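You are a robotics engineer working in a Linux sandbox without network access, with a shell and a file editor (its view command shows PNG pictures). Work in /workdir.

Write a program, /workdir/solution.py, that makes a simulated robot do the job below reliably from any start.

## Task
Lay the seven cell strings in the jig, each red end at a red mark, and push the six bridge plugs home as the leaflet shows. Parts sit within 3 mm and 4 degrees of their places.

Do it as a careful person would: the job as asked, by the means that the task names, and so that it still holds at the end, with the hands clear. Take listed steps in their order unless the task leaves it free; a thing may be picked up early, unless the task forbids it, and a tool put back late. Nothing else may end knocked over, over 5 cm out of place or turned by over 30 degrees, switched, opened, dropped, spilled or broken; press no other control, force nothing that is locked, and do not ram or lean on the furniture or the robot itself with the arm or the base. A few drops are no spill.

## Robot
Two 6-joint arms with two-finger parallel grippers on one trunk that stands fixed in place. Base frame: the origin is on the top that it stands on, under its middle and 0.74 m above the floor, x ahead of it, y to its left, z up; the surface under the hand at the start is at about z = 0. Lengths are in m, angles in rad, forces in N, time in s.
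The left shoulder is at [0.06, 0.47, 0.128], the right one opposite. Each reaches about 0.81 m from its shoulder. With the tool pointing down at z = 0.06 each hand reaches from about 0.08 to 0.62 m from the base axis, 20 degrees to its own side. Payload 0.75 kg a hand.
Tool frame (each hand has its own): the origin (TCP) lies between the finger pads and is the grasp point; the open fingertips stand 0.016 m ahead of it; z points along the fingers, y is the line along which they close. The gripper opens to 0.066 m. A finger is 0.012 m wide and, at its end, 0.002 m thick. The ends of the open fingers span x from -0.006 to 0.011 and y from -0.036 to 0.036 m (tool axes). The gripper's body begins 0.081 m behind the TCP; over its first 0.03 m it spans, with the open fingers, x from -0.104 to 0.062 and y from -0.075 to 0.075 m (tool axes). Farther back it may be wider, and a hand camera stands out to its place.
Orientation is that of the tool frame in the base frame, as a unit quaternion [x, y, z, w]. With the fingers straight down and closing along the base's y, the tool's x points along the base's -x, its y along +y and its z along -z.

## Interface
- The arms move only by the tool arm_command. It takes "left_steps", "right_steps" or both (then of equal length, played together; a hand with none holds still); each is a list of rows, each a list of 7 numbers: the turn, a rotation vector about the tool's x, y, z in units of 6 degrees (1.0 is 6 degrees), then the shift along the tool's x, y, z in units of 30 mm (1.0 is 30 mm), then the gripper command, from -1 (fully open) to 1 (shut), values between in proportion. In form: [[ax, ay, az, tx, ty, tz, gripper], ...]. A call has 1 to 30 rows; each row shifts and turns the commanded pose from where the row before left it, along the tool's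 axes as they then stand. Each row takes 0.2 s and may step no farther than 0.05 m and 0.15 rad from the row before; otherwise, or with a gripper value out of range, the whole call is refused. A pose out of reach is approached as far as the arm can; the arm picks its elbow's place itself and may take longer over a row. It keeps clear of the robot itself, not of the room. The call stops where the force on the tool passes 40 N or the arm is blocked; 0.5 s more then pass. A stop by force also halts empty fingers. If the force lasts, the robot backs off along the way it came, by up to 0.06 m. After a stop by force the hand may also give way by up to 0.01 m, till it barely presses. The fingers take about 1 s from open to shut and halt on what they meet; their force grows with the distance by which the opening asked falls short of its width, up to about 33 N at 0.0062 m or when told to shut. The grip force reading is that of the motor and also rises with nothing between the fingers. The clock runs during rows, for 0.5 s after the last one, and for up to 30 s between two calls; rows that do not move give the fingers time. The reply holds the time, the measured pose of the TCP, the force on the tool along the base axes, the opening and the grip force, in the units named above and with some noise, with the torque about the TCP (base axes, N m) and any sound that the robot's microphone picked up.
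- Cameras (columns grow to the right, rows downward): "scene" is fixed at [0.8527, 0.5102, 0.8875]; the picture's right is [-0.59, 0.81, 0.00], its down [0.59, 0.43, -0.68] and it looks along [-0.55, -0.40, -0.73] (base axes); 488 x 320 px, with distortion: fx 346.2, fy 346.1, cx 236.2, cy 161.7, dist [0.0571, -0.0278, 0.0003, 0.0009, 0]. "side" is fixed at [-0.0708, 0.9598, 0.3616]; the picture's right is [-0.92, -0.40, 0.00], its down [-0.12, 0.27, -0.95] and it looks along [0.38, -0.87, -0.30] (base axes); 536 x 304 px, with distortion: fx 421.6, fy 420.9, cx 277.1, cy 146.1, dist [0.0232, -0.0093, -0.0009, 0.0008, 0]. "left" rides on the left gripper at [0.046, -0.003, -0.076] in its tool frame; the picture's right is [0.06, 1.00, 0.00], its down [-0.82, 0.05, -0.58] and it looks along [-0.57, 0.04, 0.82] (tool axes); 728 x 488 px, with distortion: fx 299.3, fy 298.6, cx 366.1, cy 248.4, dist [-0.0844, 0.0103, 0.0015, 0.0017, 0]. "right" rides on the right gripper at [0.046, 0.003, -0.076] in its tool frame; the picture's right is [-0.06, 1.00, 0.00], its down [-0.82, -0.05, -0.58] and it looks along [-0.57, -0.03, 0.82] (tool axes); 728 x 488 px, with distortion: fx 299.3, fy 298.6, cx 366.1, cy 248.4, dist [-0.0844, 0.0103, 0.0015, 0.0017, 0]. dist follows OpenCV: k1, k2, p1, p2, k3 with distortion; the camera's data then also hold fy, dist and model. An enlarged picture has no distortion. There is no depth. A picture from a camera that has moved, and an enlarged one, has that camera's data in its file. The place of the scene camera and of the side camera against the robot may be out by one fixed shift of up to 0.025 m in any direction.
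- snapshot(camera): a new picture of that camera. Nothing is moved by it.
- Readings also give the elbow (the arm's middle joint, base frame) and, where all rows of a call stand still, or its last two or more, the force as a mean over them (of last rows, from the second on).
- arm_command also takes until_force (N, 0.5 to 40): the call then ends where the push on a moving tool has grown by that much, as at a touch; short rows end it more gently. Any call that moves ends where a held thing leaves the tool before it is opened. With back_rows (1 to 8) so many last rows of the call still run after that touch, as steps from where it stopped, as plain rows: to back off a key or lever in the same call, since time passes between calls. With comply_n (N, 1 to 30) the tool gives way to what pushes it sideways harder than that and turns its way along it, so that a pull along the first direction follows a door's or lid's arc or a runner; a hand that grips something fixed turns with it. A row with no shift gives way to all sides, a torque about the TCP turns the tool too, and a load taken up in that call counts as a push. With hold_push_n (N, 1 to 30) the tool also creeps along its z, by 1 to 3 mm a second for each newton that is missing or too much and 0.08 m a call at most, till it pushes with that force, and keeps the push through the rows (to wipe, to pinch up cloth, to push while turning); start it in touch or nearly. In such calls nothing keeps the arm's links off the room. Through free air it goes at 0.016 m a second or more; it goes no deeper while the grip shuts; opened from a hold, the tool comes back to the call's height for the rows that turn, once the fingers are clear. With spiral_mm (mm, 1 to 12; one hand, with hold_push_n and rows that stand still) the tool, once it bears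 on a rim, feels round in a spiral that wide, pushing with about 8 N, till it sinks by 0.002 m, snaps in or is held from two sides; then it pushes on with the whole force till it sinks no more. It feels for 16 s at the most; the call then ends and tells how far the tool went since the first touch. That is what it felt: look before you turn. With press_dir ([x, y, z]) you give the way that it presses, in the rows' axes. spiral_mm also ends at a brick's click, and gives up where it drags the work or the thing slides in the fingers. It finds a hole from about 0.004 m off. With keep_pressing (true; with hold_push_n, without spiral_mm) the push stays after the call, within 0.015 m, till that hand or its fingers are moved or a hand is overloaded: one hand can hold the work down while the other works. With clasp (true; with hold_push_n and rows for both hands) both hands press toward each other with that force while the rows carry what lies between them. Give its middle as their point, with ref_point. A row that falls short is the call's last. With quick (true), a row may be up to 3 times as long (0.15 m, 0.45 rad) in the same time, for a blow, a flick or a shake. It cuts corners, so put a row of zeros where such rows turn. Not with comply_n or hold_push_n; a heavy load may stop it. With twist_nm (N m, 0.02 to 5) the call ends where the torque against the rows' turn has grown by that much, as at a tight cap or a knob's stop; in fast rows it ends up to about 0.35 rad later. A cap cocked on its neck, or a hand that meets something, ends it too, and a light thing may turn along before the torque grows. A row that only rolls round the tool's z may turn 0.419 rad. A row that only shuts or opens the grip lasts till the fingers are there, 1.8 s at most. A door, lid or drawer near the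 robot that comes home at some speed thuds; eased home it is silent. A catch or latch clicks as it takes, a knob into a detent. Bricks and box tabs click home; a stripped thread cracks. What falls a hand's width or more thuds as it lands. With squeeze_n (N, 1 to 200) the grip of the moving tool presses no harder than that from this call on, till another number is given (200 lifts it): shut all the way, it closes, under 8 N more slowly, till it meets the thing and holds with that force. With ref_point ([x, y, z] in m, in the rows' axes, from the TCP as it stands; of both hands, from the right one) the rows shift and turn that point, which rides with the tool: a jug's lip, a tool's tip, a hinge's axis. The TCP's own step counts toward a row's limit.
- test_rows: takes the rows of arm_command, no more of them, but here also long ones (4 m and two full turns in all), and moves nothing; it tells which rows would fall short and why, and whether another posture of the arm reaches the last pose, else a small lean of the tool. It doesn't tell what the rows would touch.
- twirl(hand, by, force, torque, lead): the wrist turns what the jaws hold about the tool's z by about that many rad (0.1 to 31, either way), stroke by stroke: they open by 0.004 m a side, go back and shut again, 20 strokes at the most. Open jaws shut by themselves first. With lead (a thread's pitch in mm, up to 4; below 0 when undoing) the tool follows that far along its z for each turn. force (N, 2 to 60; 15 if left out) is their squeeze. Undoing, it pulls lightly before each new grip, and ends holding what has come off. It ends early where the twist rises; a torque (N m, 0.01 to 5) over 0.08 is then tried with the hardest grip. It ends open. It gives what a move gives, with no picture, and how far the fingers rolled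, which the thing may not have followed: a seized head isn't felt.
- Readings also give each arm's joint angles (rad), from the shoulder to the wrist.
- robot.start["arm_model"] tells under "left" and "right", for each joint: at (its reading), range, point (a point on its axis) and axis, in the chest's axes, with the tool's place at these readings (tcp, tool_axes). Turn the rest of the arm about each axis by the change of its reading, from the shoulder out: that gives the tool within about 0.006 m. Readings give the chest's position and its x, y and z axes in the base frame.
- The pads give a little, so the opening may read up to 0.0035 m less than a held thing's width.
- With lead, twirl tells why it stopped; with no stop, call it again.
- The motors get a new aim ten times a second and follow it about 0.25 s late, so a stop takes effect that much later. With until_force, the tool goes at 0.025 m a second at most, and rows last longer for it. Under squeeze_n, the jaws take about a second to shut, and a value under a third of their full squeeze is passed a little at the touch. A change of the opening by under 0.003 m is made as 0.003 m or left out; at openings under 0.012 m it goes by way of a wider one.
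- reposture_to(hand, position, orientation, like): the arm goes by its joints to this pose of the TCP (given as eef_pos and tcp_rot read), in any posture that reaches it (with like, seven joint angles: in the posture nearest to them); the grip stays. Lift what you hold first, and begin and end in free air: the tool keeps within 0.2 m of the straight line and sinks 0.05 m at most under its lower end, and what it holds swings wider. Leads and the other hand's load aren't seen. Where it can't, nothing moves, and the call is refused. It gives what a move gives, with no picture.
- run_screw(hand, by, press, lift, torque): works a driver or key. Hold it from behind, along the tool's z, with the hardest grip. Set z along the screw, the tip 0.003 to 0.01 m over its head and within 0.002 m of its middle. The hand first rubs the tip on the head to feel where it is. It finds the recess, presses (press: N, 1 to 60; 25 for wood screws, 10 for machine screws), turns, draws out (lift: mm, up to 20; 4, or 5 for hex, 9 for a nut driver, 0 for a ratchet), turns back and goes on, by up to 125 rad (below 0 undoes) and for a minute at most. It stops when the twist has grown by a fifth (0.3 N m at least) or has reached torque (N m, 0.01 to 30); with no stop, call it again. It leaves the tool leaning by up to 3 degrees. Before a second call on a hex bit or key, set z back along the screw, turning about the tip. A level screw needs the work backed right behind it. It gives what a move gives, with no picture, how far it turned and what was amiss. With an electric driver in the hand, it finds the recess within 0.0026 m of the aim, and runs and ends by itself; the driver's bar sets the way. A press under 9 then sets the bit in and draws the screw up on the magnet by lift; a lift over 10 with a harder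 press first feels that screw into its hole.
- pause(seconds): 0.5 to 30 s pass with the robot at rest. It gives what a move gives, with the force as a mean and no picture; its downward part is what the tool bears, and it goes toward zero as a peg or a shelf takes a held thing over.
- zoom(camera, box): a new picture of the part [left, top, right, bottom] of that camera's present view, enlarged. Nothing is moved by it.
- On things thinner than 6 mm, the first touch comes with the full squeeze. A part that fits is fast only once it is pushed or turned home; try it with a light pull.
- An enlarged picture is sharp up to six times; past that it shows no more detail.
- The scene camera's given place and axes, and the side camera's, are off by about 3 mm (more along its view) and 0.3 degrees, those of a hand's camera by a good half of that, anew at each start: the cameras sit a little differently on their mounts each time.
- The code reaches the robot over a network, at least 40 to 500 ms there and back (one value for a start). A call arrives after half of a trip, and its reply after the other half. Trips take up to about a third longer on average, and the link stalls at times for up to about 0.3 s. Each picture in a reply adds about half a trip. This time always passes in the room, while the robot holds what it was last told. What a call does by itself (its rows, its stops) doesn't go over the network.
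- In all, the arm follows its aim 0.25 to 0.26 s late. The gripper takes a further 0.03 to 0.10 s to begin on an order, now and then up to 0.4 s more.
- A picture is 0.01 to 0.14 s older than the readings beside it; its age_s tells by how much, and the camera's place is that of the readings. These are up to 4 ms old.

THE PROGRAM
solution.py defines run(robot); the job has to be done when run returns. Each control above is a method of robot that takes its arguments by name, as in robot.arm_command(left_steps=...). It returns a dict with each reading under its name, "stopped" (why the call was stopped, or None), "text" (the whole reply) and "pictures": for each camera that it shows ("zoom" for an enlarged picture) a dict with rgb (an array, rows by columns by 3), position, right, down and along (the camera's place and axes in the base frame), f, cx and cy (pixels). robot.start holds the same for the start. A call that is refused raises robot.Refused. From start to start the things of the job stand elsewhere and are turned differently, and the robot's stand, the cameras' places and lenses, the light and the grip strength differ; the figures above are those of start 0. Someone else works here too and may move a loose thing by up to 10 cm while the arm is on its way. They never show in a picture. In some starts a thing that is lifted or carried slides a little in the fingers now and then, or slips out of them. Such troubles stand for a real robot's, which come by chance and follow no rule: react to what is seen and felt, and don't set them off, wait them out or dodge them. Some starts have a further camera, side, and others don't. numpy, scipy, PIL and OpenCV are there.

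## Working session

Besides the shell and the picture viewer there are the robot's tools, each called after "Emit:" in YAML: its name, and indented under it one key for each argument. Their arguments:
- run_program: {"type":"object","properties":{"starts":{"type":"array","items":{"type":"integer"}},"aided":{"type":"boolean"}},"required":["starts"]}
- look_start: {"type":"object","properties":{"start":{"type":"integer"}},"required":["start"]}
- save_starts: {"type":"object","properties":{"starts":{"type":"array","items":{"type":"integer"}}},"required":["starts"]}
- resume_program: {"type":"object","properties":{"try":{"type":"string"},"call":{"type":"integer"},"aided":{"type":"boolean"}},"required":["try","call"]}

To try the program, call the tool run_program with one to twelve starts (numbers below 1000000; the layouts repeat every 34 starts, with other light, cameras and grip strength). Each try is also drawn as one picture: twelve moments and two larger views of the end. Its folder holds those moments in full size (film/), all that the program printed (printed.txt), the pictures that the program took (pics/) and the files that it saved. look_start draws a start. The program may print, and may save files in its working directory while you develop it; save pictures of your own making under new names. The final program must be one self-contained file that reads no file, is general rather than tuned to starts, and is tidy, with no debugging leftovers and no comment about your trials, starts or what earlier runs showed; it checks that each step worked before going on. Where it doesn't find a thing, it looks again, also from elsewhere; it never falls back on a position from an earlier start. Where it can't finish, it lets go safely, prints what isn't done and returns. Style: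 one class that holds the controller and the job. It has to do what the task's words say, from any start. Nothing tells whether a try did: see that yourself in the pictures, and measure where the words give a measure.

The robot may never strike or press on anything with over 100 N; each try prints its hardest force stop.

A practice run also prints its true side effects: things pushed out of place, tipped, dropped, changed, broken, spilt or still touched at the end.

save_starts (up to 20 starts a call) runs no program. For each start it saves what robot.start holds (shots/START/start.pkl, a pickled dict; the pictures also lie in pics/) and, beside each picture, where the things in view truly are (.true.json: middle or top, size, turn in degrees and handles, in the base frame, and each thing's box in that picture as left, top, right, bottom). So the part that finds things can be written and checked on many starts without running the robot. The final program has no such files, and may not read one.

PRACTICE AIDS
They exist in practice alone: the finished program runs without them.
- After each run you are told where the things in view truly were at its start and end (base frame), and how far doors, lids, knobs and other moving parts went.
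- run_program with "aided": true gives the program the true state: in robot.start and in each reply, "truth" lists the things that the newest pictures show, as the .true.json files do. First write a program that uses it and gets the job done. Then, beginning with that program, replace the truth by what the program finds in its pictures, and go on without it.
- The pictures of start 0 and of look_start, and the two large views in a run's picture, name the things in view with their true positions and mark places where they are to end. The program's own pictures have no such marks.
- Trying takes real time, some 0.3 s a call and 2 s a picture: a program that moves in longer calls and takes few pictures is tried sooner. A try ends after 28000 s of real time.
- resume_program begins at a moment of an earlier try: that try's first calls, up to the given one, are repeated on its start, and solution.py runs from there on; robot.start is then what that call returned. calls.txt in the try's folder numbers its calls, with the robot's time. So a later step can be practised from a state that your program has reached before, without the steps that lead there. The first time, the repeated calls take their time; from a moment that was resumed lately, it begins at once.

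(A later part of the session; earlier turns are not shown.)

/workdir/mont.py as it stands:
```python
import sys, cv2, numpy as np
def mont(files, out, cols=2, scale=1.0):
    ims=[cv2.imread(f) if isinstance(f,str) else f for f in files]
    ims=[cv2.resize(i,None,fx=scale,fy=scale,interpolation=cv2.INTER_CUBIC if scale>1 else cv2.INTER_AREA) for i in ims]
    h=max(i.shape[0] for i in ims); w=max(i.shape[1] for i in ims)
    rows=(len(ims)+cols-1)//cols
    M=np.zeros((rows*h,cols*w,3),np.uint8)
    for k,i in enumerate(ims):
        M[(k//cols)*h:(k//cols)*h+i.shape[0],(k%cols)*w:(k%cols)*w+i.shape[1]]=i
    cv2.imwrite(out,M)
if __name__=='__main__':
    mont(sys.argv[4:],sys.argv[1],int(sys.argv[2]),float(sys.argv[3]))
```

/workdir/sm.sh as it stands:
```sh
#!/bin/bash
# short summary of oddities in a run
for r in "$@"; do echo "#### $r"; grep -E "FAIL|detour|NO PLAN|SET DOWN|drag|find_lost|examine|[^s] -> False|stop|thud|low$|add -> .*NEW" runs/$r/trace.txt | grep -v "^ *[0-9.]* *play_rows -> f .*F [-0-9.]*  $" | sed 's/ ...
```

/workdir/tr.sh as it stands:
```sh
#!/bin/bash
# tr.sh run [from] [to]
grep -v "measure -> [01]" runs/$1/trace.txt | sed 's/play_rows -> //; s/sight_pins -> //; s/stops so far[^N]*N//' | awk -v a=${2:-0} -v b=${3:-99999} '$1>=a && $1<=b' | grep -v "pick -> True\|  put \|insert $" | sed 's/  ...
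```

Emit:
run_program:
  starts: [25,23,27,59,57,61,34,36,37,38,39,40]

```text
start 25: the program ran to its end; ended at 1328 s after 719 calls; force stops 0; side effects: none; picture: runs/040_start25/film.png
truly, at the start (base frame, m): short cell string middle [0.374, 0.464, 0.011], turned -28.0 degrees; short cell string middle [0.369, 0.326, 0.011], turned 82.0 degrees; short cell string middle [0.269, 0.245, 0.011], turned 83.0 degrees; short cell string middle [0.336, 0.172, 0.011], turned -87.0 degrees; short cell string middle [0.263, -0.261, 0.011], turned 97.0 degrees; short cell string middle [0.343, -0.34, 0.011], turned -89.0 degrees; short cell string middle [0.352, -0.495, 0.011], turned -167.0 degrees; bridge plug middle [0.464, -0.321, 0.027], turned -85.0 degrees; bridge plug middle [0.605, -0.11, 0.006], turned -84.0 degrees; bridge plug middle [0.47, -0.383, 0.027], turned -85.0 degrees; bridge plug middle [0.629, -0.287, 0.006], turned -23.0 degrees; bridge plug middle [0.476, -0.444, 0.027], turned -85.0 degrees; bridge plug middle [0.557, -0.428, 0.006], turned 2.0 degrees; bridge plug holder middle [0.492, -0.381, 0.011], turned -85.0 degrees; leaflet middle [0.623, 0.177, 0.133], turned -93.0 degrees
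truly, at the end (base frame, m): short cell string middle [0.359, 0.043, 0.029], turned -90.0 degrees; short cell string middle [0.361, -0.004, 0.029], turned 90.0 degrees; short cell string middle [0.359, -0.048, 0.029], turned -90.0 degrees; short cell string middle [0.359, 0.087, 0.029], turned 90.0 degrees; short cell string middle [0.36, -0.093, 0.029], turned 90.0 degrees; short cell string middle [0.36, -0.183, 0.029], turned 90.0 degrees; short cell string middle [0.359, -0.137, 0.029], turned -90.0 degrees; bridge plug middle [0.256, -0.161, 0.028], turned -90.0 degrees; bridge plug middle [0.256, -0.071, 0.028], turned -90.0 degrees; bridge plug middle [0.464, -0.026, 0.028], turned -90.0 degrees; bridge plug middle [0.464, 0.064, 0.028], turned 90.0 degrees; bridge plug middle [0.464, -0.116, 0.028], turned -90.0 degrees; bridge plug middle [0.256, 0.02, 0.028], turned 90.0 degrees; bridge plug holder middle [0.489, -0.382, 0.011], turned -85.0 degrees; leaflet middle [0.623, 0.177, 0.133], turned -93.0 degrees
All strings are laid and all plugs are home.
{'survey': 2, 'fill': 13, 'pick': 15, 'put': 15, 'find_lost': 1, 'inspect': 2, 'insert': 7, 'push_home': 8, 'drag': 1} 212 pics

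start 23: the program ran to its end; ended at 1451 s after 738 calls; force stops 0; side effects: none; picture: runs/040_start23/film.png
truly, at the start (base frame, m): short cell string middle [0.308, 0.428, 0.011], turned -130.0 degrees; short cell string middle [0.272, 0.323, 0.011], turned -90.0 degrees; short cell string middle [0.283, 0.256, 0.011], turned 90.0 degrees; short cell string middle [0.223, 0.194, 0.011], turned -89.0 degrees; short cell string middle [0.235, -0.271, 0.011], turned -90.0 degrees; short cell string middle [0.343, -0.34, 0.011], turned -89.0 degrees; short cell string middle [0.342, -0.475, 0.011], turned 170.0 degrees; bridge plug middle [0.427, -0.28, 0.006], turned 7.0 degrees; bridge plug middle [0.6, -0.228, 0.006], turned 74.0 degrees; bridge plug middle [0.431, -0.393, 0.006], turned -43.0 degrees; bridge plug middle [0.593, -0.3, 0.006], turned -9.0 degrees; bridge plug middle [0.407, -0.466, 0.006], turned 70.0 degrees; bridge plug middle [0.522, -0.425, 0.027], turned -90.0 degrees; bridge plug holder middle [0.5, -0.363, 0.011], turned -90.0 degrees; leaflet middle [0.61, 0.101, 0.133], turned -87.0 degrees
truly, at the end (base frame, m): short cell string middle [0.36, 0.042, 0.029], turned -90.0 degrees; short cell string middle [0.359, -0.003, 0.029], turned 90.0 degrees; short cell string middle [0.36, 0.087, 0.029], turned 90.0 degrees; short cell string middle [0.359, -0.047, 0.029], turned -90.0 degrees; short cell string middle [0.36, -0.092, 0.029], turned 90.0 degrees; short cell string middle [0.36, -0.183, 0.029], turned 90.0 degrees; short cell string middle [0.36, -0.137, 0.029], turned -90.0 degrees; bridge plug middle [0.256, -0.07, 0.028], turned -90.0 degrees; bridge plug middle [0.256, 0.02, 0.028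], turned 90.0 degrees; bridge plug middle [0.464, -0.026, 0.028], turned 90.0 degrees; bridge plug middle [0.464, 0.064, 0.028], turned 90.0 degrees; bridge plug middle [0.256, -0.161, 0.028], turned -90.0 degrees; bridge plug middle [0.464, -0.116, 0.028], turned -90.0 degrees; bridge plug holder middle [0.499, -0.363, 0.011], turned -91.0 degrees; leaflet middle [0.61, 0.101, 0.133], turned -87.0 degrees
All strings are laid and all plugs are home.
{'survey': 1, 'fill': 13, 'pick': 17, 'put': 19, 'inspect': 2, 'insert': 7, 'push_home': 6, 'examine': 1} 226 pics

start 27: the program ran to its end; ended at 1197 s after 706 calls; force stops 0; side effects: none; picture: runs/040_start27/film.png
truly, at the start (base frame, m): short cell string middle [0.259, 0.428, 0.011], turned 86.0 degrees; short cell string middle [0.26, 0.34, 0.011], turned -91.0 degrees; short cell string middle [0.278, 0.239, 0.011], turned 94.0 degrees; short cell string middle [0.285, 0.154, 0.011], turned -91.0 degrees; short cell string middle [0.262, -0.262, 0.011], turned 86.0 degrees; short cell string middle [0.259, -0.333, 0.011], turned -95.0 degrees; short cell string middle [0.206, -0.488, 0.011], turned -2.0 degrees; bridge plug middle [0.4, -0.3, 0.027], turned -59.0 degrees; bridge plug middle [0.438, -0.277, 0.027], turned -59.0 degrees; bridge plug middle [0.433, -0.353, 0.027], turned -59.0 degrees; bridge plug middle [0.47, -0.33, 0.027], turned -59.0 degrees; bridge plug middle [0.347, -0.501, 0.006], turned -175.0 degrees; bridge plug middle [0.48, -0.527, 0.006], turned 76.0 degrees; bridge plug holder middle [0.451, -0.341, 0.011], turned -59.0 degrees; leaflet middle [0.52, 0.041, 0.133], turned -85.0 degrees
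truly, at the end (base frame, m): short cell string middle [0.26, -0.048, 0.029], turned -90.0 degrees; short cell string middle [0.26, -0.003, 0.029], turned 90.0 degrees; short cell string middle [0.26, -0.138, 0.029], turned -90.0 degrees; short cell string middle [0.261, 0.087, 0.029], turned 90.0 degrees; short cell string middle [0.26, -0.093, 0.029], turned 90.0 degrees; short cell string middle [0.259, -0.182, 0.029], turned 90.0 degrees; short cell string middle [0.259, 0.041, 0.029], turned -90.0 degrees; bridge plug middle [0.364, 0.065, 0.028], turned 90.0 degrees; bridge plug middle [0.156, -0.161, 0.028], turned -90.0 degrees; bridge plug middle [0.364, -0.116, 0.028], turned -90.0 degrees; bridge plug middle [0.364, -0.026, 0.028], turned -90.0 degrees; bridge plug middle [0.156, -0.071, 0.028], turned -90.0 degrees; bridge plug middle [0.156, 0.02, 0.028], turned -90.0 degrees; bridge plug holder middle [0.449, -0.343, 0.011], turned -58.0 degrees; leaflet middle [0.52, 0.041, 0.133], turned -85.0 degrees
All strings are laid and all plugs are home.
{'survey': 2, 'fill': 13, 'pick': 17, 'put': 16, 'drag': 1, 'find_lost': 1, 'inspect': 2, 'insert': 6, 'push_home': 6} 218 pics

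start 59: the program ran to its end; ended at 987 s after 630 calls; force stops 0; side effects: none; picture: runs/040_start59/film.png
truly, at the start (base frame, m): short cell string middle [0.374, 0.464, 0.011], turned -28.0 degrees; short cell string middle [0.369, 0.326, 0.011], turned 82.0 degrees; short cell string middle [0.269, 0.245, 0.011], turned 83.0 degrees; short cell string middle [0.336, 0.172, 0.011], turned -87.0 degrees; short cell string middle [0.263, -0.261, 0.011], turned 97.0 degrees; short cell string middle [0.343, -0.34, 0.011], turned -89.0 degrees; short cell string middle [0.352, -0.495, 0.011], turned -167.0 degrees; bridge plug middle [0.464, -0.321, 0.027], turned -85.0 degrees; bridge plug middle [0.605, -0.11, 0.006], turned -84.0 degrees; bridge plug middle [0.47, -0.383, 0.027], turned -85.0 degrees; bridge plug middle [0.629, -0.287, 0.006], turned -23.0 degrees; bridge plug middle [0.476, -0.444, 0.027], turned -85.0 degrees; bridge plug middle [0.557, -0.428, 0.006], turned 2.0 degrees; leaflet middle [0.623, 0.177, 0.133], turned -93.0 degrees; bridge plug holder middle [0.492, -0.381, 0.011], turned -85.0 degrees
truly, at the end (base frame, m): short cell string middle [0.359, 0.042, 0.029], turned -90.0 degrees; short cell string middle [0.359, 0.086, 0.029], turned 90.0 degrees; short cell string middle [0.359, -0.003, 0.029], turned 90.0 degrees; short cell string middle [0.36, -0.048, 0.029], turned -90.0 degrees; short cell string middle [0.361, -0.093, 0.029], turned 90.0 degrees; short cell string middle [0.361, -0.183, 0.029], turned 90.0 degrees; short cell string middle [0.359, -0.138, 0.029], turned -90.0 degrees; bridge plug middle [0.256, -0.161, 0.028], turned -90.0 degrees; bridge plug middle [0.256,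 -0.071, 0.028], turned 90.0 degrees; bridge plug middle [0.464, -0.025, 0.028], turned -90.0 degrees; bridge plug middle [0.464, 0.064, 0.028], turned 90.0 degrees; bridge plug middle [0.464, -0.116, 0.028], turned -90.0 degrees; bridge plug middle [0.256, 0.019, 0.028], turned 90.0 degrees; bridge plug holder middle [0.49, -0.381, 0.011], turned -85.0 degrees; leaflet middle [0.623, 0.177, 0.133], turned -93.0 degrees
All strings are laid and all plugs are home.
{'survey': 1, 'fill': 13, 'pick': 14, 'put': 13, 'inspect': 2, 'insert': 6, 'push_home': 6, 'drag': 1} 191 pics

start 57: the program ran to its end; ended at 1696 s after 954 calls; force stops 0; side effects: none; picture: runs/040_start57/film.png
truly, at the start (base frame, m): short cell string middle [0.308, 0.428, 0.011], turned -130.0 degrees; short cell string middle [0.272, 0.323, 0.011], turned -90.0 degrees; short cell string middle [0.283, 0.256, 0.011], turned 90.0 degrees; short cell string middle [0.223, 0.194, 0.011], turned -89.0 degrees; short cell string middle [0.235, -0.271, 0.011], turned -90.0 degrees; short cell string middle [0.343, -0.34, 0.011], turned -89.0 degrees; short cell string middle [0.342, -0.475, 0.011], turned 170.0 degrees; bridge plug middle [0.427, -0.28, 0.006], turned 7.0 degrees; bridge plug middle [0.6, -0.228, 0.006], turned 74.0 degrees; bridge plug middle [0.431, -0.393, 0.006], turned -43.0 degrees; bridge plug middle [0.593, -0.3, 0.006], turned -9.0 degrees; bridge plug middle [0.407, -0.466, 0.006], turned 70.0 degrees; bridge plug middle [0.522, -0.425, 0.027], turned -90.0 degrees; leaflet middle [0.61, 0.101, 0.133], turned -87.0 degrees; bridge plug holder middle [0.5, -0.363, 0.011], turned -90.0 degrees
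truly, at the end (base frame, m): short cell string middle [0.359, 0.041, 0.029], turned -90.0 degrees; short cell string middle [0.36, -0.049, 0.029], turned -90.0 degrees; short cell string middle [0.361, -0.003, 0.029], turned 90.0 degrees; short cell string middle [0.36, 0.087, 0.029], turned 90.0 degrees; short cell string middle [0.359, -0.093, 0.029], turned 90.0 degrees; short cell string middle [0.359, -0.182, 0.029], turned 90.0 degrees; short cell string middle [0.359, -0.138, 0.029], turned -90.0 degrees; bridge plug middle [0.256, 0.02, 0.028], turned 90.0 degrees; bridge plug middle [0.256, -0.071, 0.028], turned -90.0 degrees; bridge plug middle [0.464, -0.026, 0.028], turned 90.0 degrees; bridge plug middle [0.464, 0.064, 0.028], turned 90.0 degrees; bridge plug middle [0.256, -0.161, 0.028], turned 90.0 degrees; bridge plug middle [0.464, -0.116, 0.028], turned -90.0 degrees; bridge plug holder middle [0.499, -0.363, 0.011], turned -91.0 degrees; leaflet middle [0.61, 0.101, 0.133], turned -87.0 degrees
All strings are laid and all plugs are home.
{'survey': 2, 'fill': 14, 'pick': 15, 'put': 45, 'inspect': 3, 'insert': 6, 'push_home': 6, 'set_down': 1, 'find_lost': 1} 291 pics

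start 61: the program ran to its end; ended at 1389 s after 739 calls; force stops 0; side effects: none; picture: runs/040_start61/film.png
truly, at the start (base frame, m): short cell string middle [0.259, 0.428, 0.011], turned 86.0 degrees; short cell string middle [0.26, 0.34, 0.011], turned -91.0 degrees; short cell string middle [0.278, 0.239, 0.011], turned 94.0 degrees; short cell string middle [0.285, 0.154, 0.011], turned -91.0 degrees; short cell string middle [0.262, -0.262, 0.011], turned 86.0 degrees; short cell string middle [0.259, -0.333, 0.011], turned -95.0 degrees; short cell string middle [0.206, -0.488, 0.011], turned -2.0 degrees; bridge plug middle [0.4, -0.3, 0.027], turned -59.0 degrees; bridge plug middle [0.438, -0.277, 0.027], turned -59.0 degrees; bridge plug middle [0.433, -0.353, 0.027], turned -59.0 degrees; bridge plug middle [0.47, -0.33, 0.027], turned -59.0 degrees; bridge plug middle [0.347, -0.501, 0.006], turned -175.0 degrees; bridge plug middle [0.48, -0.527, 0.006], turned 76.0 degrees; leaflet middle [0.52, 0.041, 0.133], turned -85.0 degrees; bridge plug holder middle [0.451, -0.341, 0.011], turned -59.0 degrees
truly, at the end (base frame, m): short cell string middle [0.26, -0.048, 0.029], turned -90.0 degrees; short cell string middle [0.259, -0.003, 0.029], turned 90.0 degrees; short cell string middle [0.26, -0.138, 0.029], turned -90.0 degrees; short cell string middle [0.26, 0.087, 0.029], turned 90.0 degrees; short cell string middle [0.261, -0.092, 0.029], turned 90.0 degrees; short cell string middle [0.26, -0.183, 0.029], turned 90.0 degrees; short cell string middle [0.259, 0.041, 0.029], turned -90.0 degrees; bridge plug middle [0.364, 0.065, 0.028], turned 90.0 degrees; bridge plug middle [0.156, -0.161, 0.028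], turned -90.0 degrees; bridge plug middle [0.364, -0.116, 0.028], turned -90.0 degrees; bridge plug middle [0.364, -0.026, 0.028], turned -90.0 degrees; bridge plug middle [0.156, -0.071, 0.028], turned -90.0 degrees; bridge plug middle [0.156, 0.02, 0.028], turned -90.0 degrees; bridge plug holder middle [0.448, -0.343, 0.011], turned -59.0 degrees; leaflet middle [0.52, 0.041, 0.133], turned -85.0 degrees
All strings are laid and all plugs are home.
{'survey': 1, 'fill': 13, 'pick': 19, 'put': 17, 'drag': 1, 'inspect': 2, 'insert': 6, 'push_home': 6} 237 pics

start 34: the program ran to its end; ended at 1225 s after 779 calls; force stops 0; side effects: none; picture: runs/040_start34/film.png
truly, at the start (base frame, m): short cell string middle [0.404, 0.492, 0.011], turned 143.0 degrees; short cell string middle [0.35, 0.364, 0.011], turned 88.0 degrees; short cell string middle [0.358, 0.286, 0.011], turned 94.0 degrees; short cell string middle [0.285, 0.222, 0.011], turned -88.0 degrees; short cell string middle [0.207, -0.203, 0.011], turned 74.0 degrees; short cell string middle [0.293, -0.29, 0.011], turned -89.0 degrees; short cell string middle [0.235, -0.409, 0.011], turned 70.0 degrees; bridge plug middle [0.359, -0.219, 0.006], turned -102.0 degrees; bridge plug middle [0.543, -0.194, 0.006], turned 47.0 degrees; bridge plug middle [0.425, -0.326, 0.027], turned -91.0 degrees; bridge plug middle [0.615, -0.195, 0.006], turned -132.0 degrees; bridge plug middle [0.384, -0.364, 0.006], turned 81.0 degrees; bridge plug middle [0.554, -0.34, 0.006], turned 109.0 degrees; leaflet middle [0.571, 0.127, 0.133], turned -91.0 degrees; bridge plug holder middle [0.447, -0.326, 0.011], turned -91.0 degrees
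truly, at the end (base frame, m): short cell string middle [0.31, 0.046, 0.029], turned 90.0 degrees; short cell string middle [0.311, 0.092, 0.029], turned -90.0 degrees; short cell string middle [0.31, 0.137, 0.029], turned 90.0 degrees; short cell string middle [0.31, 0.002, 0.029], turned -90.0 degrees; short cell string middle [0.31, -0.133, 0.029], turned 90.0 degrees; short cell string middle [0.311, -0.043, 0.029], turned 90.0 degrees; short cell string middle [0.31, -0.088, 0.029], turned -90.0 degrees; bridge plug middle [0.414, 0.024, 0.028], turned 90.0 degrees; bridge plug middle [0.206, -0.021, 0.028], turned -90.0 degrees; bridge plug middle [0.414, -0.066, 0.028], turned -90.0 degrees; bridge plug middle [0.206, 0.07, 0.028], turned 90.0 degrees; bridge plug middle [0.414, 0.115, 0.028], turned 90.0 degrees; bridge plug middle [0.206, -0.111, 0.028], turned -90.0 degrees; bridge plug holder middle [0.446, -0.328, 0.011], turned -91.0 degrees; leaflet middle [0.571, 0.127, 0.133], turned -91.0 degrees
All strings are laid and all plugs are home.
{'survey': 1, 'fill': 13, 'pick': 17, 'put': 17, 'inspect': 2, 'insert': 7, 'push_home': 6, 'drag': 1} 242 pics

start 36: the program ran to its end; ended at 952 s after 611 calls; force stops 0; side effects: none; picture: runs/040_start36/film.png
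truly, at the start (base frame, m): short cell string middle [0.268, 0.437, 0.011], turned 12.0 degrees; short cell string middle [0.26, 0.306, 0.011], turned 89.0 degrees; short cell string middle [0.32, 0.247, 0.011], turned 89.0 degrees; short cell string middle [0.296, 0.177, 0.011], turned -91.0 degrees; short cell string middle [0.286, -0.272, 0.011], turned 89.0 degrees; short cell string middle [0.243, -0.363, 0.011], turned -87.0 degrees; short cell string middle [0.258, -0.502, 0.011], turned -159.0 degrees; bridge plug middle [0.502, -0.158, 0.006], turned -58.0 degrees; bridge plug middle [0.532, -0.226, 0.006], turned -137.0 degrees; bridge plug middle [0.428, -0.363, 0.027], turned -90.0 degrees; bridge plug middle [0.585, -0.371, 0.006], turned 38.0 degrees; bridge plug middle [0.428, -0.425, 0.027], turned -90.0 degrees; bridge plug middle [0.427, -0.524, 0.006], turned 65.0 degrees; leaflet middle [0.57, 0.115, 0.133], turned -87.0 degrees; bridge plug holder middle [0.45, -0.363, 0.011], turned -90.0 degrees
truly, at the end (base frame, m): short cell string middle [0.31, -0.047, 0.029], turned -90.0 degrees; short cell string middle [0.309, 0.041, 0.029], turned -90.0 degrees; short cell string middle [0.311, -0.004, 0.029], turned 90.0 degrees; short cell string middle [0.31, 0.086, 0.029], turned 90.0 degrees; short cell string middle [0.309, -0.183, 0.029], turned 90.0 degrees; short cell string middle [0.309, -0.093, 0.029], turned 90.0 degrees; short cell string middle [0.309, -0.138, 0.029], turned -90.0 degrees; bridge plug middle [0.206, -0.161, 0.028], turned 90.0 degrees; bridge plug middle [0.414, 0.064, 0.028], turned 90.0 degrees; bridge plug middle [0.414, -0.026, 0.028], turned -90.0 degrees; bridge plug middle [0.206, 0.019, 0.028],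 turned -90.0 degrees; bridge plug middle [0.414, -0.116, 0.028], turned -90.0 degrees; bridge plug middle [0.206, -0.071, 0.028], turned 90.0 degrees; bridge plug holder middle [0.449, -0.363, 0.011], turned -90.0 degrees; leaflet middle [0.57, 0.115, 0.133], turned -87.0 degrees
All strings are laid and all plugs are home.
{'survey': 1, 'fill': 13, 'pick': 14, 'put': 14, 'inspect': 2, 'insert': 6, 'push_home': 6} 193 pics

start 37: the program ran to its end; ended at 1407 s after 703 calls; force stops 0; side effects: none; picture: runs/040_start37/film.png
truly, at the start (base frame, m): short cell string middle [0.415, 0.497, 0.011], turned 152.0 degrees; short cell string middle [0.346, 0.36, 0.011], turned 91.0 degrees; short cell string middle [0.336, 0.292, 0.011], turned 93.0 degrees; short cell string middle [0.307, 0.219, 0.011], turned -90.0 degrees; short cell string middle [0.305, -0.207, 0.011], turned 86.0 degrees; short cell string middle [0.305, -0.314, 0.011], turned -96.0 degrees; short cell string middle [0.317, -0.481, 0.011], turned 5.0 degrees; bridge plug middle [0.486, -0.201, 0.006], turned -123.0 degrees; bridge plug middle [0.573, -0.24, 0.006], turned 142.0 degrees; bridge plug middle [0.478, -0.313, 0.027], turned -90.0 degrees; bridge plug middle [0.522, -0.313, 0.027], turned -90.0 degrees; bridge plug middle [0.42, -0.409, 0.006], turned -122.0 degrees; bridge plug middle [0.685, -0.28, 0.006], turned 10.0 degrees; leaflet middle [0.632, 0.153, 0.133], turned -90.0 degrees; bridge plug holder middle [0.5, -0.313, 0.011], turned -90.0 degrees
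truly, at the end (base frame, m): short cell string middle [0.36, 0.092, 0.029], turned -90.0 degrees; short cell string middle [0.36, 0.002, 0.029], turned -90.0 degrees; short cell string middle [0.361, 0.046, 0.029], turned 90.0 degrees; short cell string middle [0.361, 0.136, 0.029], turned 90.0 degrees; short cell string middle [0.36, -0.044, 0.029], turned 90.0 degrees; short cell string middle [0.36, -0.134, 0.029], turned 90.0 degrees; short cell string middle [0.36, -0.088, 0.029], turned -90.0 degrees; bridge plug middle [0.256, -0.021, 0.028], turned -90.0 degrees; bridge plug middle [0.464, 0.115, 0.028], turned 90.0 degrees; bridge plug middle [0.256, -0.111, 0.028], turned 90.0 degrees; bridge plug middle [0.464, -0.066, 0.028], turned -90.0 degrees; bridge plug middle [0.464, 0.024, 0.028], turned 90.0 degrees; bridge plug middle [0.256, 0.07, 0.028], turned 90.0 degrees; bridge plug holder middle [0.499, -0.313, 0.011], turned -90.0 degrees; leaflet middle [0.632, 0.153, 0.133], turned -90.0 degrees
All strings are laid and all plugs are home.
{'survey': 2, 'fill': 13, 'pick': 17, 'put': 16, 'inspect': 2, 'insert': 6, 'push_home': 6, 'set_down': 1, 'find_lost': 1, 'drag': 2} 223 pics

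start 38: the program ran to its end; ended at 967 s after 646 calls; force stops 0; side effects: none; picture: runs/040_start38/film.png
truly, at the start (base frame, m): short cell string middle [0.145, 0.292, 0.011], turned -65.0 degrees; short cell string middle [0.386, 0.361, 0.011], turned 102.0 degrees; short cell string middle [0.404, 0.25, 0.011], turned 83.0 degrees; short cell string middle [0.293, 0.161, 0.011], turned -85.0 degrees; short cell string middle [0.302, -0.265, 0.011], turned 86.0 degrees; short cell string middle [0.247, -0.361, 0.011], turned 67.0 degrees; short cell string middle [0.262, -0.495, 0.011], turned -100.0 degrees; bridge plug middle [0.434, -0.249, 0.006], turned -151.0 degrees; bridge plug middle [0.559, -0.172, 0.006], turned -7.0 degrees; bridge plug middle [0.478, -0.363, 0.027], turned -90.0 degrees; bridge plug middle [0.605, -0.253, 0.006], turned -48.0 degrees; bridge plug middle [0.416, -0.405, 0.006], turned -155.0 degrees; bridge plug middle [0.573, -0.475, 0.006], turned 20.0 degrees; bridge plug holder middle [0.5, -0.363, 0.011], turned -90.0 degrees; leaflet middle [0.631, 0.138, 0.133], turned -92.0 degrees
truly, at the end (base frame, m): short cell string middle [0.359, 0.041, 0.029], turned -90.0 degrees; short cell string middle [0.36, -0.003, 0.029], turned 90.0 degrees; short cell string middle [0.36, 0.087, 0.029], turned 90.0 degrees; short cell string middle [0.361, -0.048, 0.029], turned -90.0 degrees; short cell string middle [0.36, -0.184, 0.029], turned 90.0 degrees; short cell string middle [0.36, -0.093, 0.029], turned 90.0 degrees; short cell string middle [0.361, -0.139, 0.029], turned -90.0 degrees; bridge plug middle [0.256, 0.02, 0.028], turned -90.0 degrees; bridge plug middle [0.464, 0.065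, 0.028], turned 90.0 degrees; bridge plug middle [0.464, -0.116, 0.028], turned -90.0 degrees; bridge plug middle [0.256, -0.161, 0.028], turned 90.0 degrees; bridge plug middle [0.464, -0.026, 0.028], turned 90.0 degrees; bridge plug middle [0.256, -0.071, 0.028], turned 90.0 degrees; bridge plug holder middle [0.498, -0.364, 0.011], turned -90.0 degrees; leaflet middle [0.631, 0.138, 0.133], turned -92.0 degrees
All strings are laid and all plugs are home.
{'survey': 1, 'fill': 13, 'pick': 14, 'put': 14, 'inspect': 2, 'insert': 6, 'push_home': 6} 213 pics

start 39: the program ran to its end; ended at 1217 s after 741 calls; force stops 0; side effects: none; picture: runs/040_start39/film.png
truly, at the start (base frame, m): short cell string middle [0.253, 0.427, 0.011], turned -41.0 degrees; short cell string middle [0.43, 0.345, 0.011], turned 65.0 degrees; short cell string middle [0.413, 0.243, 0.011], turned 94.0 degrees; short cell string middle [0.374, 0.16, 0.011], turned -88.0 degrees; short cell string middle [0.282, -0.259, 0.011], turned 92.0 degrees; short cell string middle [0.33, -0.331, 0.011], turned -93.0 degrees; short cell string middle [0.397, -0.491, 0.011], turned 173.0 degrees; bridge plug middle [0.46, -0.282, 0.006], turned 78.0 degrees; bridge plug middle [0.503, -0.197, 0.009], turned 64.0 degrees; bridge plug middle [0.48, -0.393, 0.027], turned -91.0 degrees; bridge plug middle [0.652, -0.26, 0.006], turned -113.0 degrees; bridge plug middle [0.479, -0.455, 0.027], turned -91.0 degrees; bridge plug middle [0.608, -0.333, 0.006], turned 119.0 degrees; leaflet middle [0.637, 0.072, 0.133], turned -90.0 degrees; bridge plug holder middle [0.502, -0.394, 0.011], turned -91.0 degrees
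truly, at the end (base frame, m): short cell string middle [0.359, 0.042, 0.029], turned -90.0 degrees; short cell string middle [0.361, -0.003, 0.029], turned 90.0 degrees; short cell string middle [0.359, 0.087, 0.029], turned 90.0 degrees; short cell string middle [0.36, -0.048, 0.029], turned -90.0 degrees; short cell string middle [0.36, -0.093, 0.029], turned 90.0 degrees; short cell string middle [0.359, -0.183, 0.029], turned 90.0 degrees; short cell string middle [0.36, -0.137, 0.029], turned -90.0 degrees; bridge plug middle [0.256, 0.02, 0.028], turned -90.0 degrees; bridge plug middle [0.256, -0.071, 0.028], turned 90.0 degrees; bridge plug middle [0.464, 0.064, 0.028], turned 90.0 degrees; bridge plug middle [0.464, -0.116, 0.028], turned -90.0 degrees; bridge plug middle [0.256, -0.161, 0.028], turned -90.0 degrees; bridge plug holder middle [0.501, -0.393, 0.011], turned -92.0 degrees
All strings are laid and all plugs are home.
{'survey': 1, 'fill': 13, 'pick': 16, 'put': 16, 'inspect': 2, 'insert': 6, 'push_home': 6, 'drag': 1} 215 pics

start 40: the program ran to its end; ended at 1426 s after 847 calls; force stops 0; side effects: none; picture: runs/040_start40/film.png
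truly, at the start (base frame, m): short cell string middle [0.268, 0.438, 0.011], turned -103.0 degrees; short cell string middle [0.329, 0.327, 0.011], turned 96.0 degrees; short cell string middle [0.267, 0.238, 0.011], turned 90.0 degrees; short cell string middle [0.259, 0.169, 0.011], turned -87.0 degrees; short cell string middle [0.339, -0.268, 0.011], turned 90.0 degrees; short cell string middle [0.33, -0.347, 0.011], turned -87.0 degrees; short cell string middle [0.366, -0.531, 0.011], turned 32.0 degrees; bridge plug middle [0.49, -0.233, 0.006], turned -16.0 degrees; bridge plug middle [0.585, -0.221, 0.006], turned -6.0 degrees; bridge plug middle [0.478, -0.363, 0.027], turned -90.0 degrees; bridge plug middle [0.703, -0.256, 0.006], turned 63.0 degrees; bridge plug middle [0.385, -0.406, 0.006], turned -82.0 degrees; bridge plug middle [0.501, -0.529, 0.006], turned 31.0 degrees; leaflet middle [0.625, 0.066, 0.133], turned -90.0 degrees; bridge plug holder middle [0.5, -0.363, 0.011], turned -90.0 degrees
truly, at the end (base frame, m): short cell string middle [0.361, 0.041, 0.029], turned -90.0 degrees; short cell string middle [0.359, 0.087, 0.029], turned 90.0 degrees; short cell string middle [0.36, -0.003, 0.029], turned 90.0 degrees; short cell string middle [0.36, -0.049, 0.029], turned -90.0 degrees; short cell string middle [0.36, -0.093, 0.029], turned 90.0 degrees; short cell string middle [0.361, -0.182, 0.029], turned 90.0 degrees; short cell string middle [0.36, -0.138, 0.029], turned -90.0 degrees; bridge plug middle [0.256, -0.071, 0.028], turned -90.0 degrees; bridge plug middle [0.464, -0.026, 0.028], turned 90.0 degrees; bridge plug middle [0.256, 0.019, 0.028], turned -90.0 degrees; bridge plug middle [0.464, 0.065, 0.028], turned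 90.0 degrees; bridge plug middle [0.256, -0.161, 0.028], turned -90.0 degrees; bridge plug holder middle [0.499, -0.363, 0.011], turned -90.0 degrees
All strings are laid and all plugs are home.
{'survey': 1, 'fill': 13, 'pick': 19, 'put': 19, 'inspect': 2, 'insert': 6, 'push_home': 6, 'drag': 1} 254 pics
```

View /workdir/runs/040_start39/film.png

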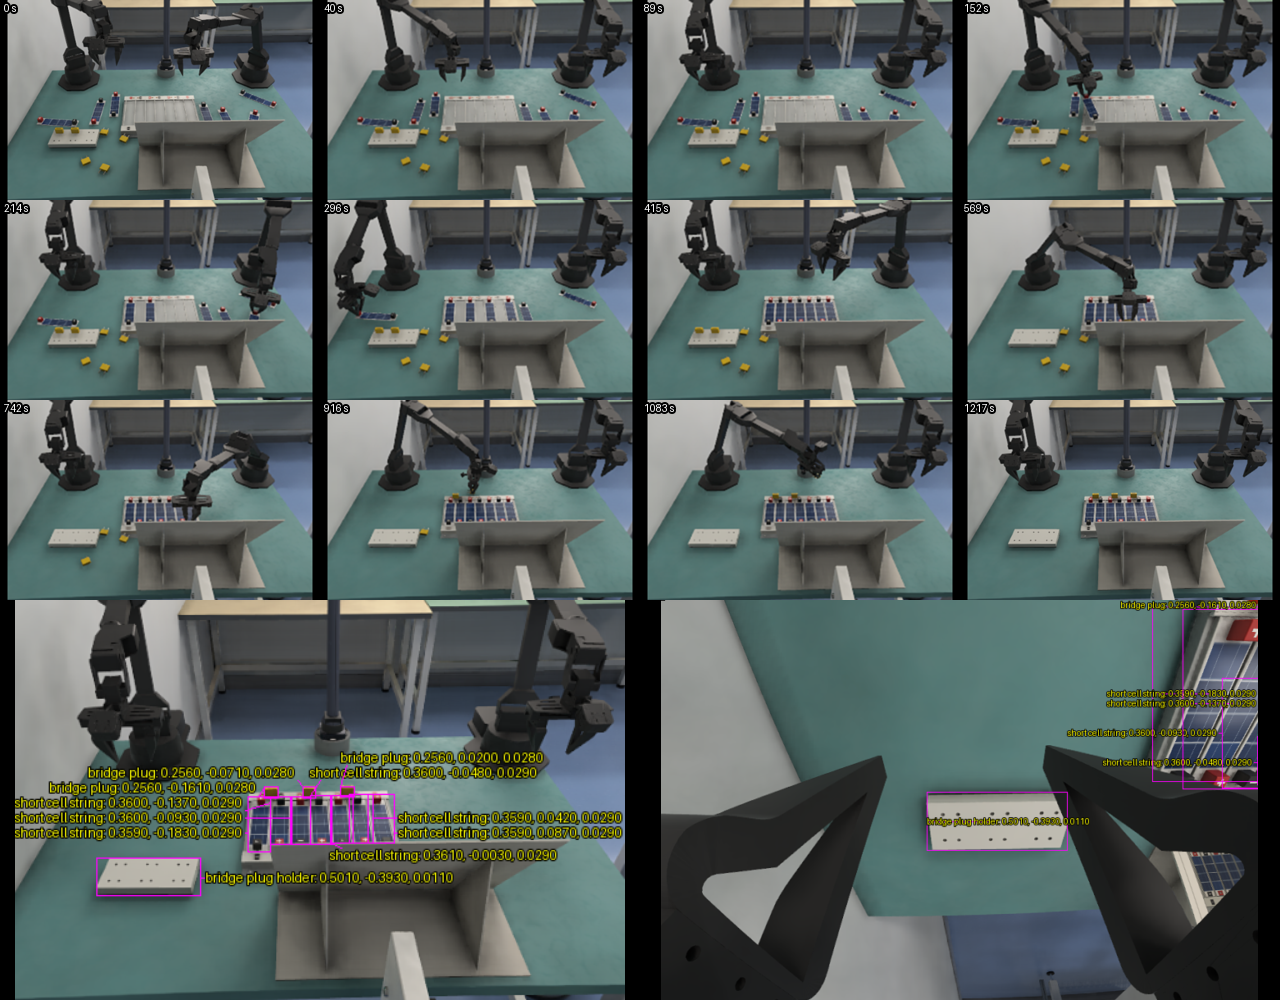

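```bash
cd /workdir; W=170 ./sm.sh 040_start{25,23,27,59,57,61,34,36,37,38,39,40}
```

```text
#### 040_start25
 152.3 F [-0.2 1. -0.1] stopped in row 6 (right hand): the held thing left the tool; the commanded pose is now the measured one
 153.4 go -> FAILED right [ 406.8 -333.5 76.4] [ 286.3 -184.1 61.6]
 153.4 find_lost string[ 336.1 -324.2 55. ]
1176.4 plan -> NO PLAN
1176.4 drag [ 559.1 -422.6 5.8]
#### 040_start23
1249.0 rest -> False [ 4.3 4.1 0.7 -0.1 1.2 -0.9]
1272.3 rest -> False [ 4. 1.2 -0.1 -0.2 -0.1 -0.2]
1438.4 examine bridge plug 5
#### 040_start27
 552.6 plan -> NO PLAN
 552.6 drag [ 199.4 -488.8 0. ]
 585.2 find_lost string[ 221.9 -485. -0. ]
1048.2 pick -> False w 0.0458
#### 040_start59
 289.4 pick -> False w 0.0338
 855.9 plan -> NO PLAN
 855.9 drag [ 556.2 -421.6 5.9]
#### 040_start57
 595.3 go -> FAILED right [450.9 61.4 105.3] [451.9 60.5 79.9]
 836.0 rest -> False [ 4.3 -0.5 -1. -0.3 -0.4 0. ]
 854.9 rest -> False [ 5.2 0.1 0.2 0.1 0.2 -0. ]
 876.3 rest -> False [ 3.3 3. 5.7 0.1 1.3 -0.4]
 904.8 rest -> False [ 4.6 -2.5 4.2 -0.3 1.2 0.9]
 928.8 rest -> False [ 4.3 -0.3 -1.7 0.3 -0.8 0.4]
 951.2 rest -> False [ 4. 2.3 5.2 -0.1 1.2 -0.5]
 974.9 rest -> False [ 4.4 0.3 -0.1 0.2 0. -0.1]
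 993.2 rest -> False [ 4.2 -1. -1.4 -0.1 -0.3 -0.1]
1011.8 rest -> False [ 5.1 0.9 -1.5 0.1 0.1 -0. ]
1029.8 rest -> False [ 4.1 0.4 -0.9 -0.2 -0.1 0.1]
1171.8 rest -> False [ 6. 1.4 3.5 -0.5 1.1 -0.2]
1198.2 rest -> False [ 5. -2.8 2.6 0.1 0.6 0.6]
1225.5 rest -> False [ 4. 2.8 4. -0.5 1.1 -0.4]
1245.4 rest -> False [ 6.5 0.6 5.5 0.1 1.5 -0.6]
1262.6 rest -> False [ 3.5 1.7 5.5 -0.2 1.1 -0.7]
1289.5 settle -> False off [ 0. -1.6 6.1]
1293.3 rest -> False [ 6.3 4.5 -4.5 -0.9 -2.2 0.1]
1317.2 rest -> False [ 4.4 1.1 -0.5 0.3 -0.2 -0.9]
1334.2 rest -> False [ 5.1 0.6 -1. -0.2 -0.1 -0.8]
1356.6 rest -> False [ 7.4 -0.2 -1.2 0.2 0.2 0.3]
1381.5 rest -> False [ 6.2 2.9 5.5 -0.4 2. -0.5]
1402.2 rest -> False [ 4.5 2.2 0.2 0.3 0.4 -0.8]
1419.5 rest -> False [ 6.8 3.3 3.3 -0.5 1.4 -0.5]
1449.8 rest -> False [ 4.6 -1. 5.3 0.1 1.7 0.9]
1473.1 rest -> False [ 4. -0.2 -1.1 0.7 -0.1 0. ]
1492.5 settle -> False off [-0.1 2.2 7.7]
1495.3 rest -> False [12.1 -0.8 3.2 -0.5 0.3 0.2]
1510.2 go -> FAILED right [ 132. -106.3 91.7] [ 96.6 -118.1 39. ]
1524.2 rest -> False [ 3.8 0.3 -2.1 -0.2 -0.6 -0.4]
1546.2 rest -> False [ 5.9 -3.8 5.9 -0.3 1.8 0.5]
1570.6 rest -> False [ 5. -0.3 -1.4 -0.8 -0.5 -0.6]
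1572.6 SET DOWN
1578.9 rest -> False [ 4.9 -0.4 -1.3 -0.2 0.1 -0.2]
1583.7 fill -> FAILED
1599.9 find_lost plug[136.3 -46.4 11.1]
#### 040_start61
 500.1 pick -> False w 0.034
 604.3 plan -> NO PLAN
 604.3 drag [ 199.9 -487.5 0. ]
1223.9 pick -> False w 0.0459
#### 040_start34
1056.6 plan -> NO PLAN
1056.6 drag [ 619.8 -206.1 5.9]
#### 040_start36
#### 040_start37
 900.0 pick -> False w 0.0458
 920.2 measure -> FAIL bad2
 939.5 measure -> FAIL bad3
 939.5 SET DOWN
 955.6 find_lost plug[ 188.3 -207. 6.2]
1052.3 plan -> NO PLAN
1052.3 drag [ 686. -271.4 6. ] [ 489.7 -199.1 6.2]
1244.6 plan -> NO PLAN
1244.6 drag [ 686. -271.4 6. ]
#### 040_start38
#### 040_start39
1018.9 plan -> NO PLAN
1018.9 drag [ 451.5 -283.4 6.1]
#### 040_start40
 450.8 measure -> FAIL bad1
1224.1 plan -> NO PLAN
1224.1 drag [ 701.4 -259.5 6.2]
```

```bash
cd /workdir && ls runs/040_start37/bad* runs/040_start40/bad*; ./tr.sh 040_start37 880 1060 | grep -v "settle\| f [0-9]" | cut -c1-140; ./tr.sh 040_start39 1170 1300;  ./tr.sh 040_start40 1380 1500; python3 mont.py v/m.png 3 0.7 runs/040_start37/bad*.jpg runs/040_start40/bad*.jpg
```

```text
runs/040_start37/bad1_low.jpg
runs/040_start37/bad2_measure.jpg
runs/040_start37/bad3_measure.jpg
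runs/040_start40/bad1_measure.jpg
 880.6 sits -> True [-0.6 0.7 1.9 0.2 -0.2 -0. ]
 880.6 fill == bridge plug 4
 880.6 pick right [ 479.6 -309.4 47.1] > [ 180. -113. 6.] lean 140 cost 2.94 None
 900.0 pick -> False w 0.0458
 900.0 pick right [ 477.9 -309.5 46.9] > [ 180. -113. 6.] lean 125 cost 3.11 None
 920.2 measure -> FAIL bad2
 939.5 measure -> FAIL bad3
 939.5 SET DOWN
 950.0 rest -> True [-0. -0.2 0.5 0.2 -0.3 -0. ]
 955.6 find_lost plug[ 188.3 -207. 6.2]
 955.6 survey {'plug'}
 958.4 add -> plug [ 187.1 -231.4 5.7] z [-1. 0. 0.]
 958.4 pick right [ 187.1 -231.4 5.7] > [ 256. -109.1 32. ] lean -42 cost 0.47 bridge plug 4
 986.3 [-0.2 -0.6 15.5] rot [ 0.2 0.4 -0.2] jig wide 0.95 40 [0.5 0.3 0.4]
 997.4 [0. 0.9 3.3] rot [ 0.6 -0.4 0. ] jig wide 0.97 33 [0.2 0.2 0.2]
1007.0 [-0.5 1.3 3.6] rot [ 1.2 -0.1 -0.7] jig wide 1.00 33 [-0. 0.4 0.3]
1009.9 [-0.2 0.4 1.9] rot [-0.1 0. 0.2] jig wide 1.00 27 [0.3 0.2 0.3]
1013.1 press right lean 42.2
1015.8 [ 0.6 -0.4 -5.1] rot [-0.9 -0.8 1.3] jig wide 0.89 17 [0.1 0.1 0.8]
1015.8 press right lean 41.5
1020.7 [ 0.6 -0.5 -8.2] rot [-1.1 -1.7 1.7] jig wide 0.75 12 [0.1 0.1 0.8]
1020.7 insert -> True
1028.2 sits -> False [ 0.3 0.4 9.4 0. -1.5 0.1]
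1028.2 push_home 
1038.7 press right lean 0.3
1052.3 sits -> True [-0.2 -0.2 0.2 -0.1 0.1 0.1]
1052.3 fill == bridge plug 5
1052.3 plan -> NO PLAN
1052.3 drag [ 686. -271.4 6. ] [ 489.7 -199.1 6.2]
1171.1 sits -> False [ 0.4 0.5 8.8 3.2 -1.4 -0.3]
1171.1 push_home 
1185.8 settle -> True off [-1.4 0.3 -2.5]
1187.4 press left lean 0.4
1188.9 f 3 tip [-0.1 0.2 -0.4] rot [-0. 0. -0.] F 8.0 
1190.4 f 6 tip [-0.6 0.3 -1.3] rot [-0. 0. -0.] F 9.4 
1191.9 f 9 tip [-0.5 0.4 -1.8] rot [-0.1 0. -0. ] F 13.2 
1193.3 f 12 tip [-0.5 1.3 -5.6] rot [ 0.1 -0.1 -0. ] F 11.5 SNAP 
1197.9 sits -> True [-0.7 0.8 1.7 0. -0.7 0.1]
1197.9 inspect 
1201.5 sits -> True [-1. 0.8 1.5 0.2 -0.8 -0.1]
1201.5 sits -> True [ 0.9 2.2 3.5 0.9 -1.8 -0.2]
1201.5 sits -> True [-0.7 0.4 -0.3 -0.1 0. -0. ]
1201.5 sits -> True [ 0.5 -0. -0.8 -0. 0.4 -0.1]
1201.5 sits -> True [ 0.1 -0.2 -0.3 0.2 -0.1 0. ]
1201.5 sits -> True [-1.6 0.4 2.5 0. -0.6 0.1]
1201.5 sits -> True [-0.6 -0.3 -0.6 0.1 -0.2 0.2]
1211.3 sits -> True [ 0.6 0. -1.3 -0.1 0.6 -0.2]
1211.3 sits -> True [-0.4 -0.7 -0.3 -0. -0.1 -0.2]
1211.3 sits -> True [-0.4 0.7 0.8 2.4 -0.2 1.3]
1211.3 sits -> True [ 0.6 -0.1 0.1 -0.4 -1.3 0.2]
1211.3 sits -> True [-0.3 0.9 -0.8 0.2 -0.3 -0.1]
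1211.3 sits -> True [ 0.4 -0.7 -0.1 -1.4 -1. 0.6]
1385.4 sits -> False [ 0.5 1. 9.8 3.1 -1.1 -0.3]
1385.4 push_home 
1396.2 press left lean 0.2
1397.7 f 3 tip [-0.1 0.7 -2. ] rot [ 0.5 0.1 -0. ] F 4.6 
1399.2 f 6 tip [ 0.2 0.6 -3.4] rot [ 0.3 -0. 0. ] F 8.7 
1400.7 f 9 tip [ 0.2 0.7 -5.5] rot [ 0.1 -0.1 0. ] F 10.7 
1402.2 f 12 tip [ 0.4 0.7 -7.9] rot [ 0.2 -0.1 0. ] F 15.5 SNAP 
1406.7 sits -> True [-0.1 -0.1 -0.3 -0. 0.4 -0. ]
1406.7 inspect 
1410.2 sits -> True [-3. 1.2 4.5 -1. -1.8 -0.4]
1410.2 sits -> True [-0.4 0.3 -0.8 -0.2 0.3 0.5]
1410.2 sits -> True [ 0.4 -0.4 -1.1 0.1 0.5 0.2]
1410.2 sits -> True [ 0.5 -0.6 -0.3 0.4 -0. 0.1]
1410.2 sits -> True [-0.9 0.6 1.5 -0.3 -0.8 -0.4]
1410.2 sits -> True [ 0.7 -0.5 -0.4 0.2 -0. 0.1]
1410.2 sits -> True [-2.7 -3.3 -4.5 -2.2 4.9 -0.3]
1420.3 sits -> True [-0.5 -0.9 -0.5 0. 0.2 -0.1]
1420.3 sits -> True [ 0. 0.1 -0.2 -0. -0. 0.1]
1420.3 sits -> True [-0.5 1. 0.9 2.1 -0.4 1.4]
1420.3 sits -> True [ 0.1 0.4 -0.4 0.2 -0.2 -0. ]
1420.3 sits -> True [ 0.7 -0.5 1.5 -0.8 -1.6 0.5]
1420.3 sits -> True [ 1.5 -1.9 5.3 -0.3 -0.6 0.1]
```

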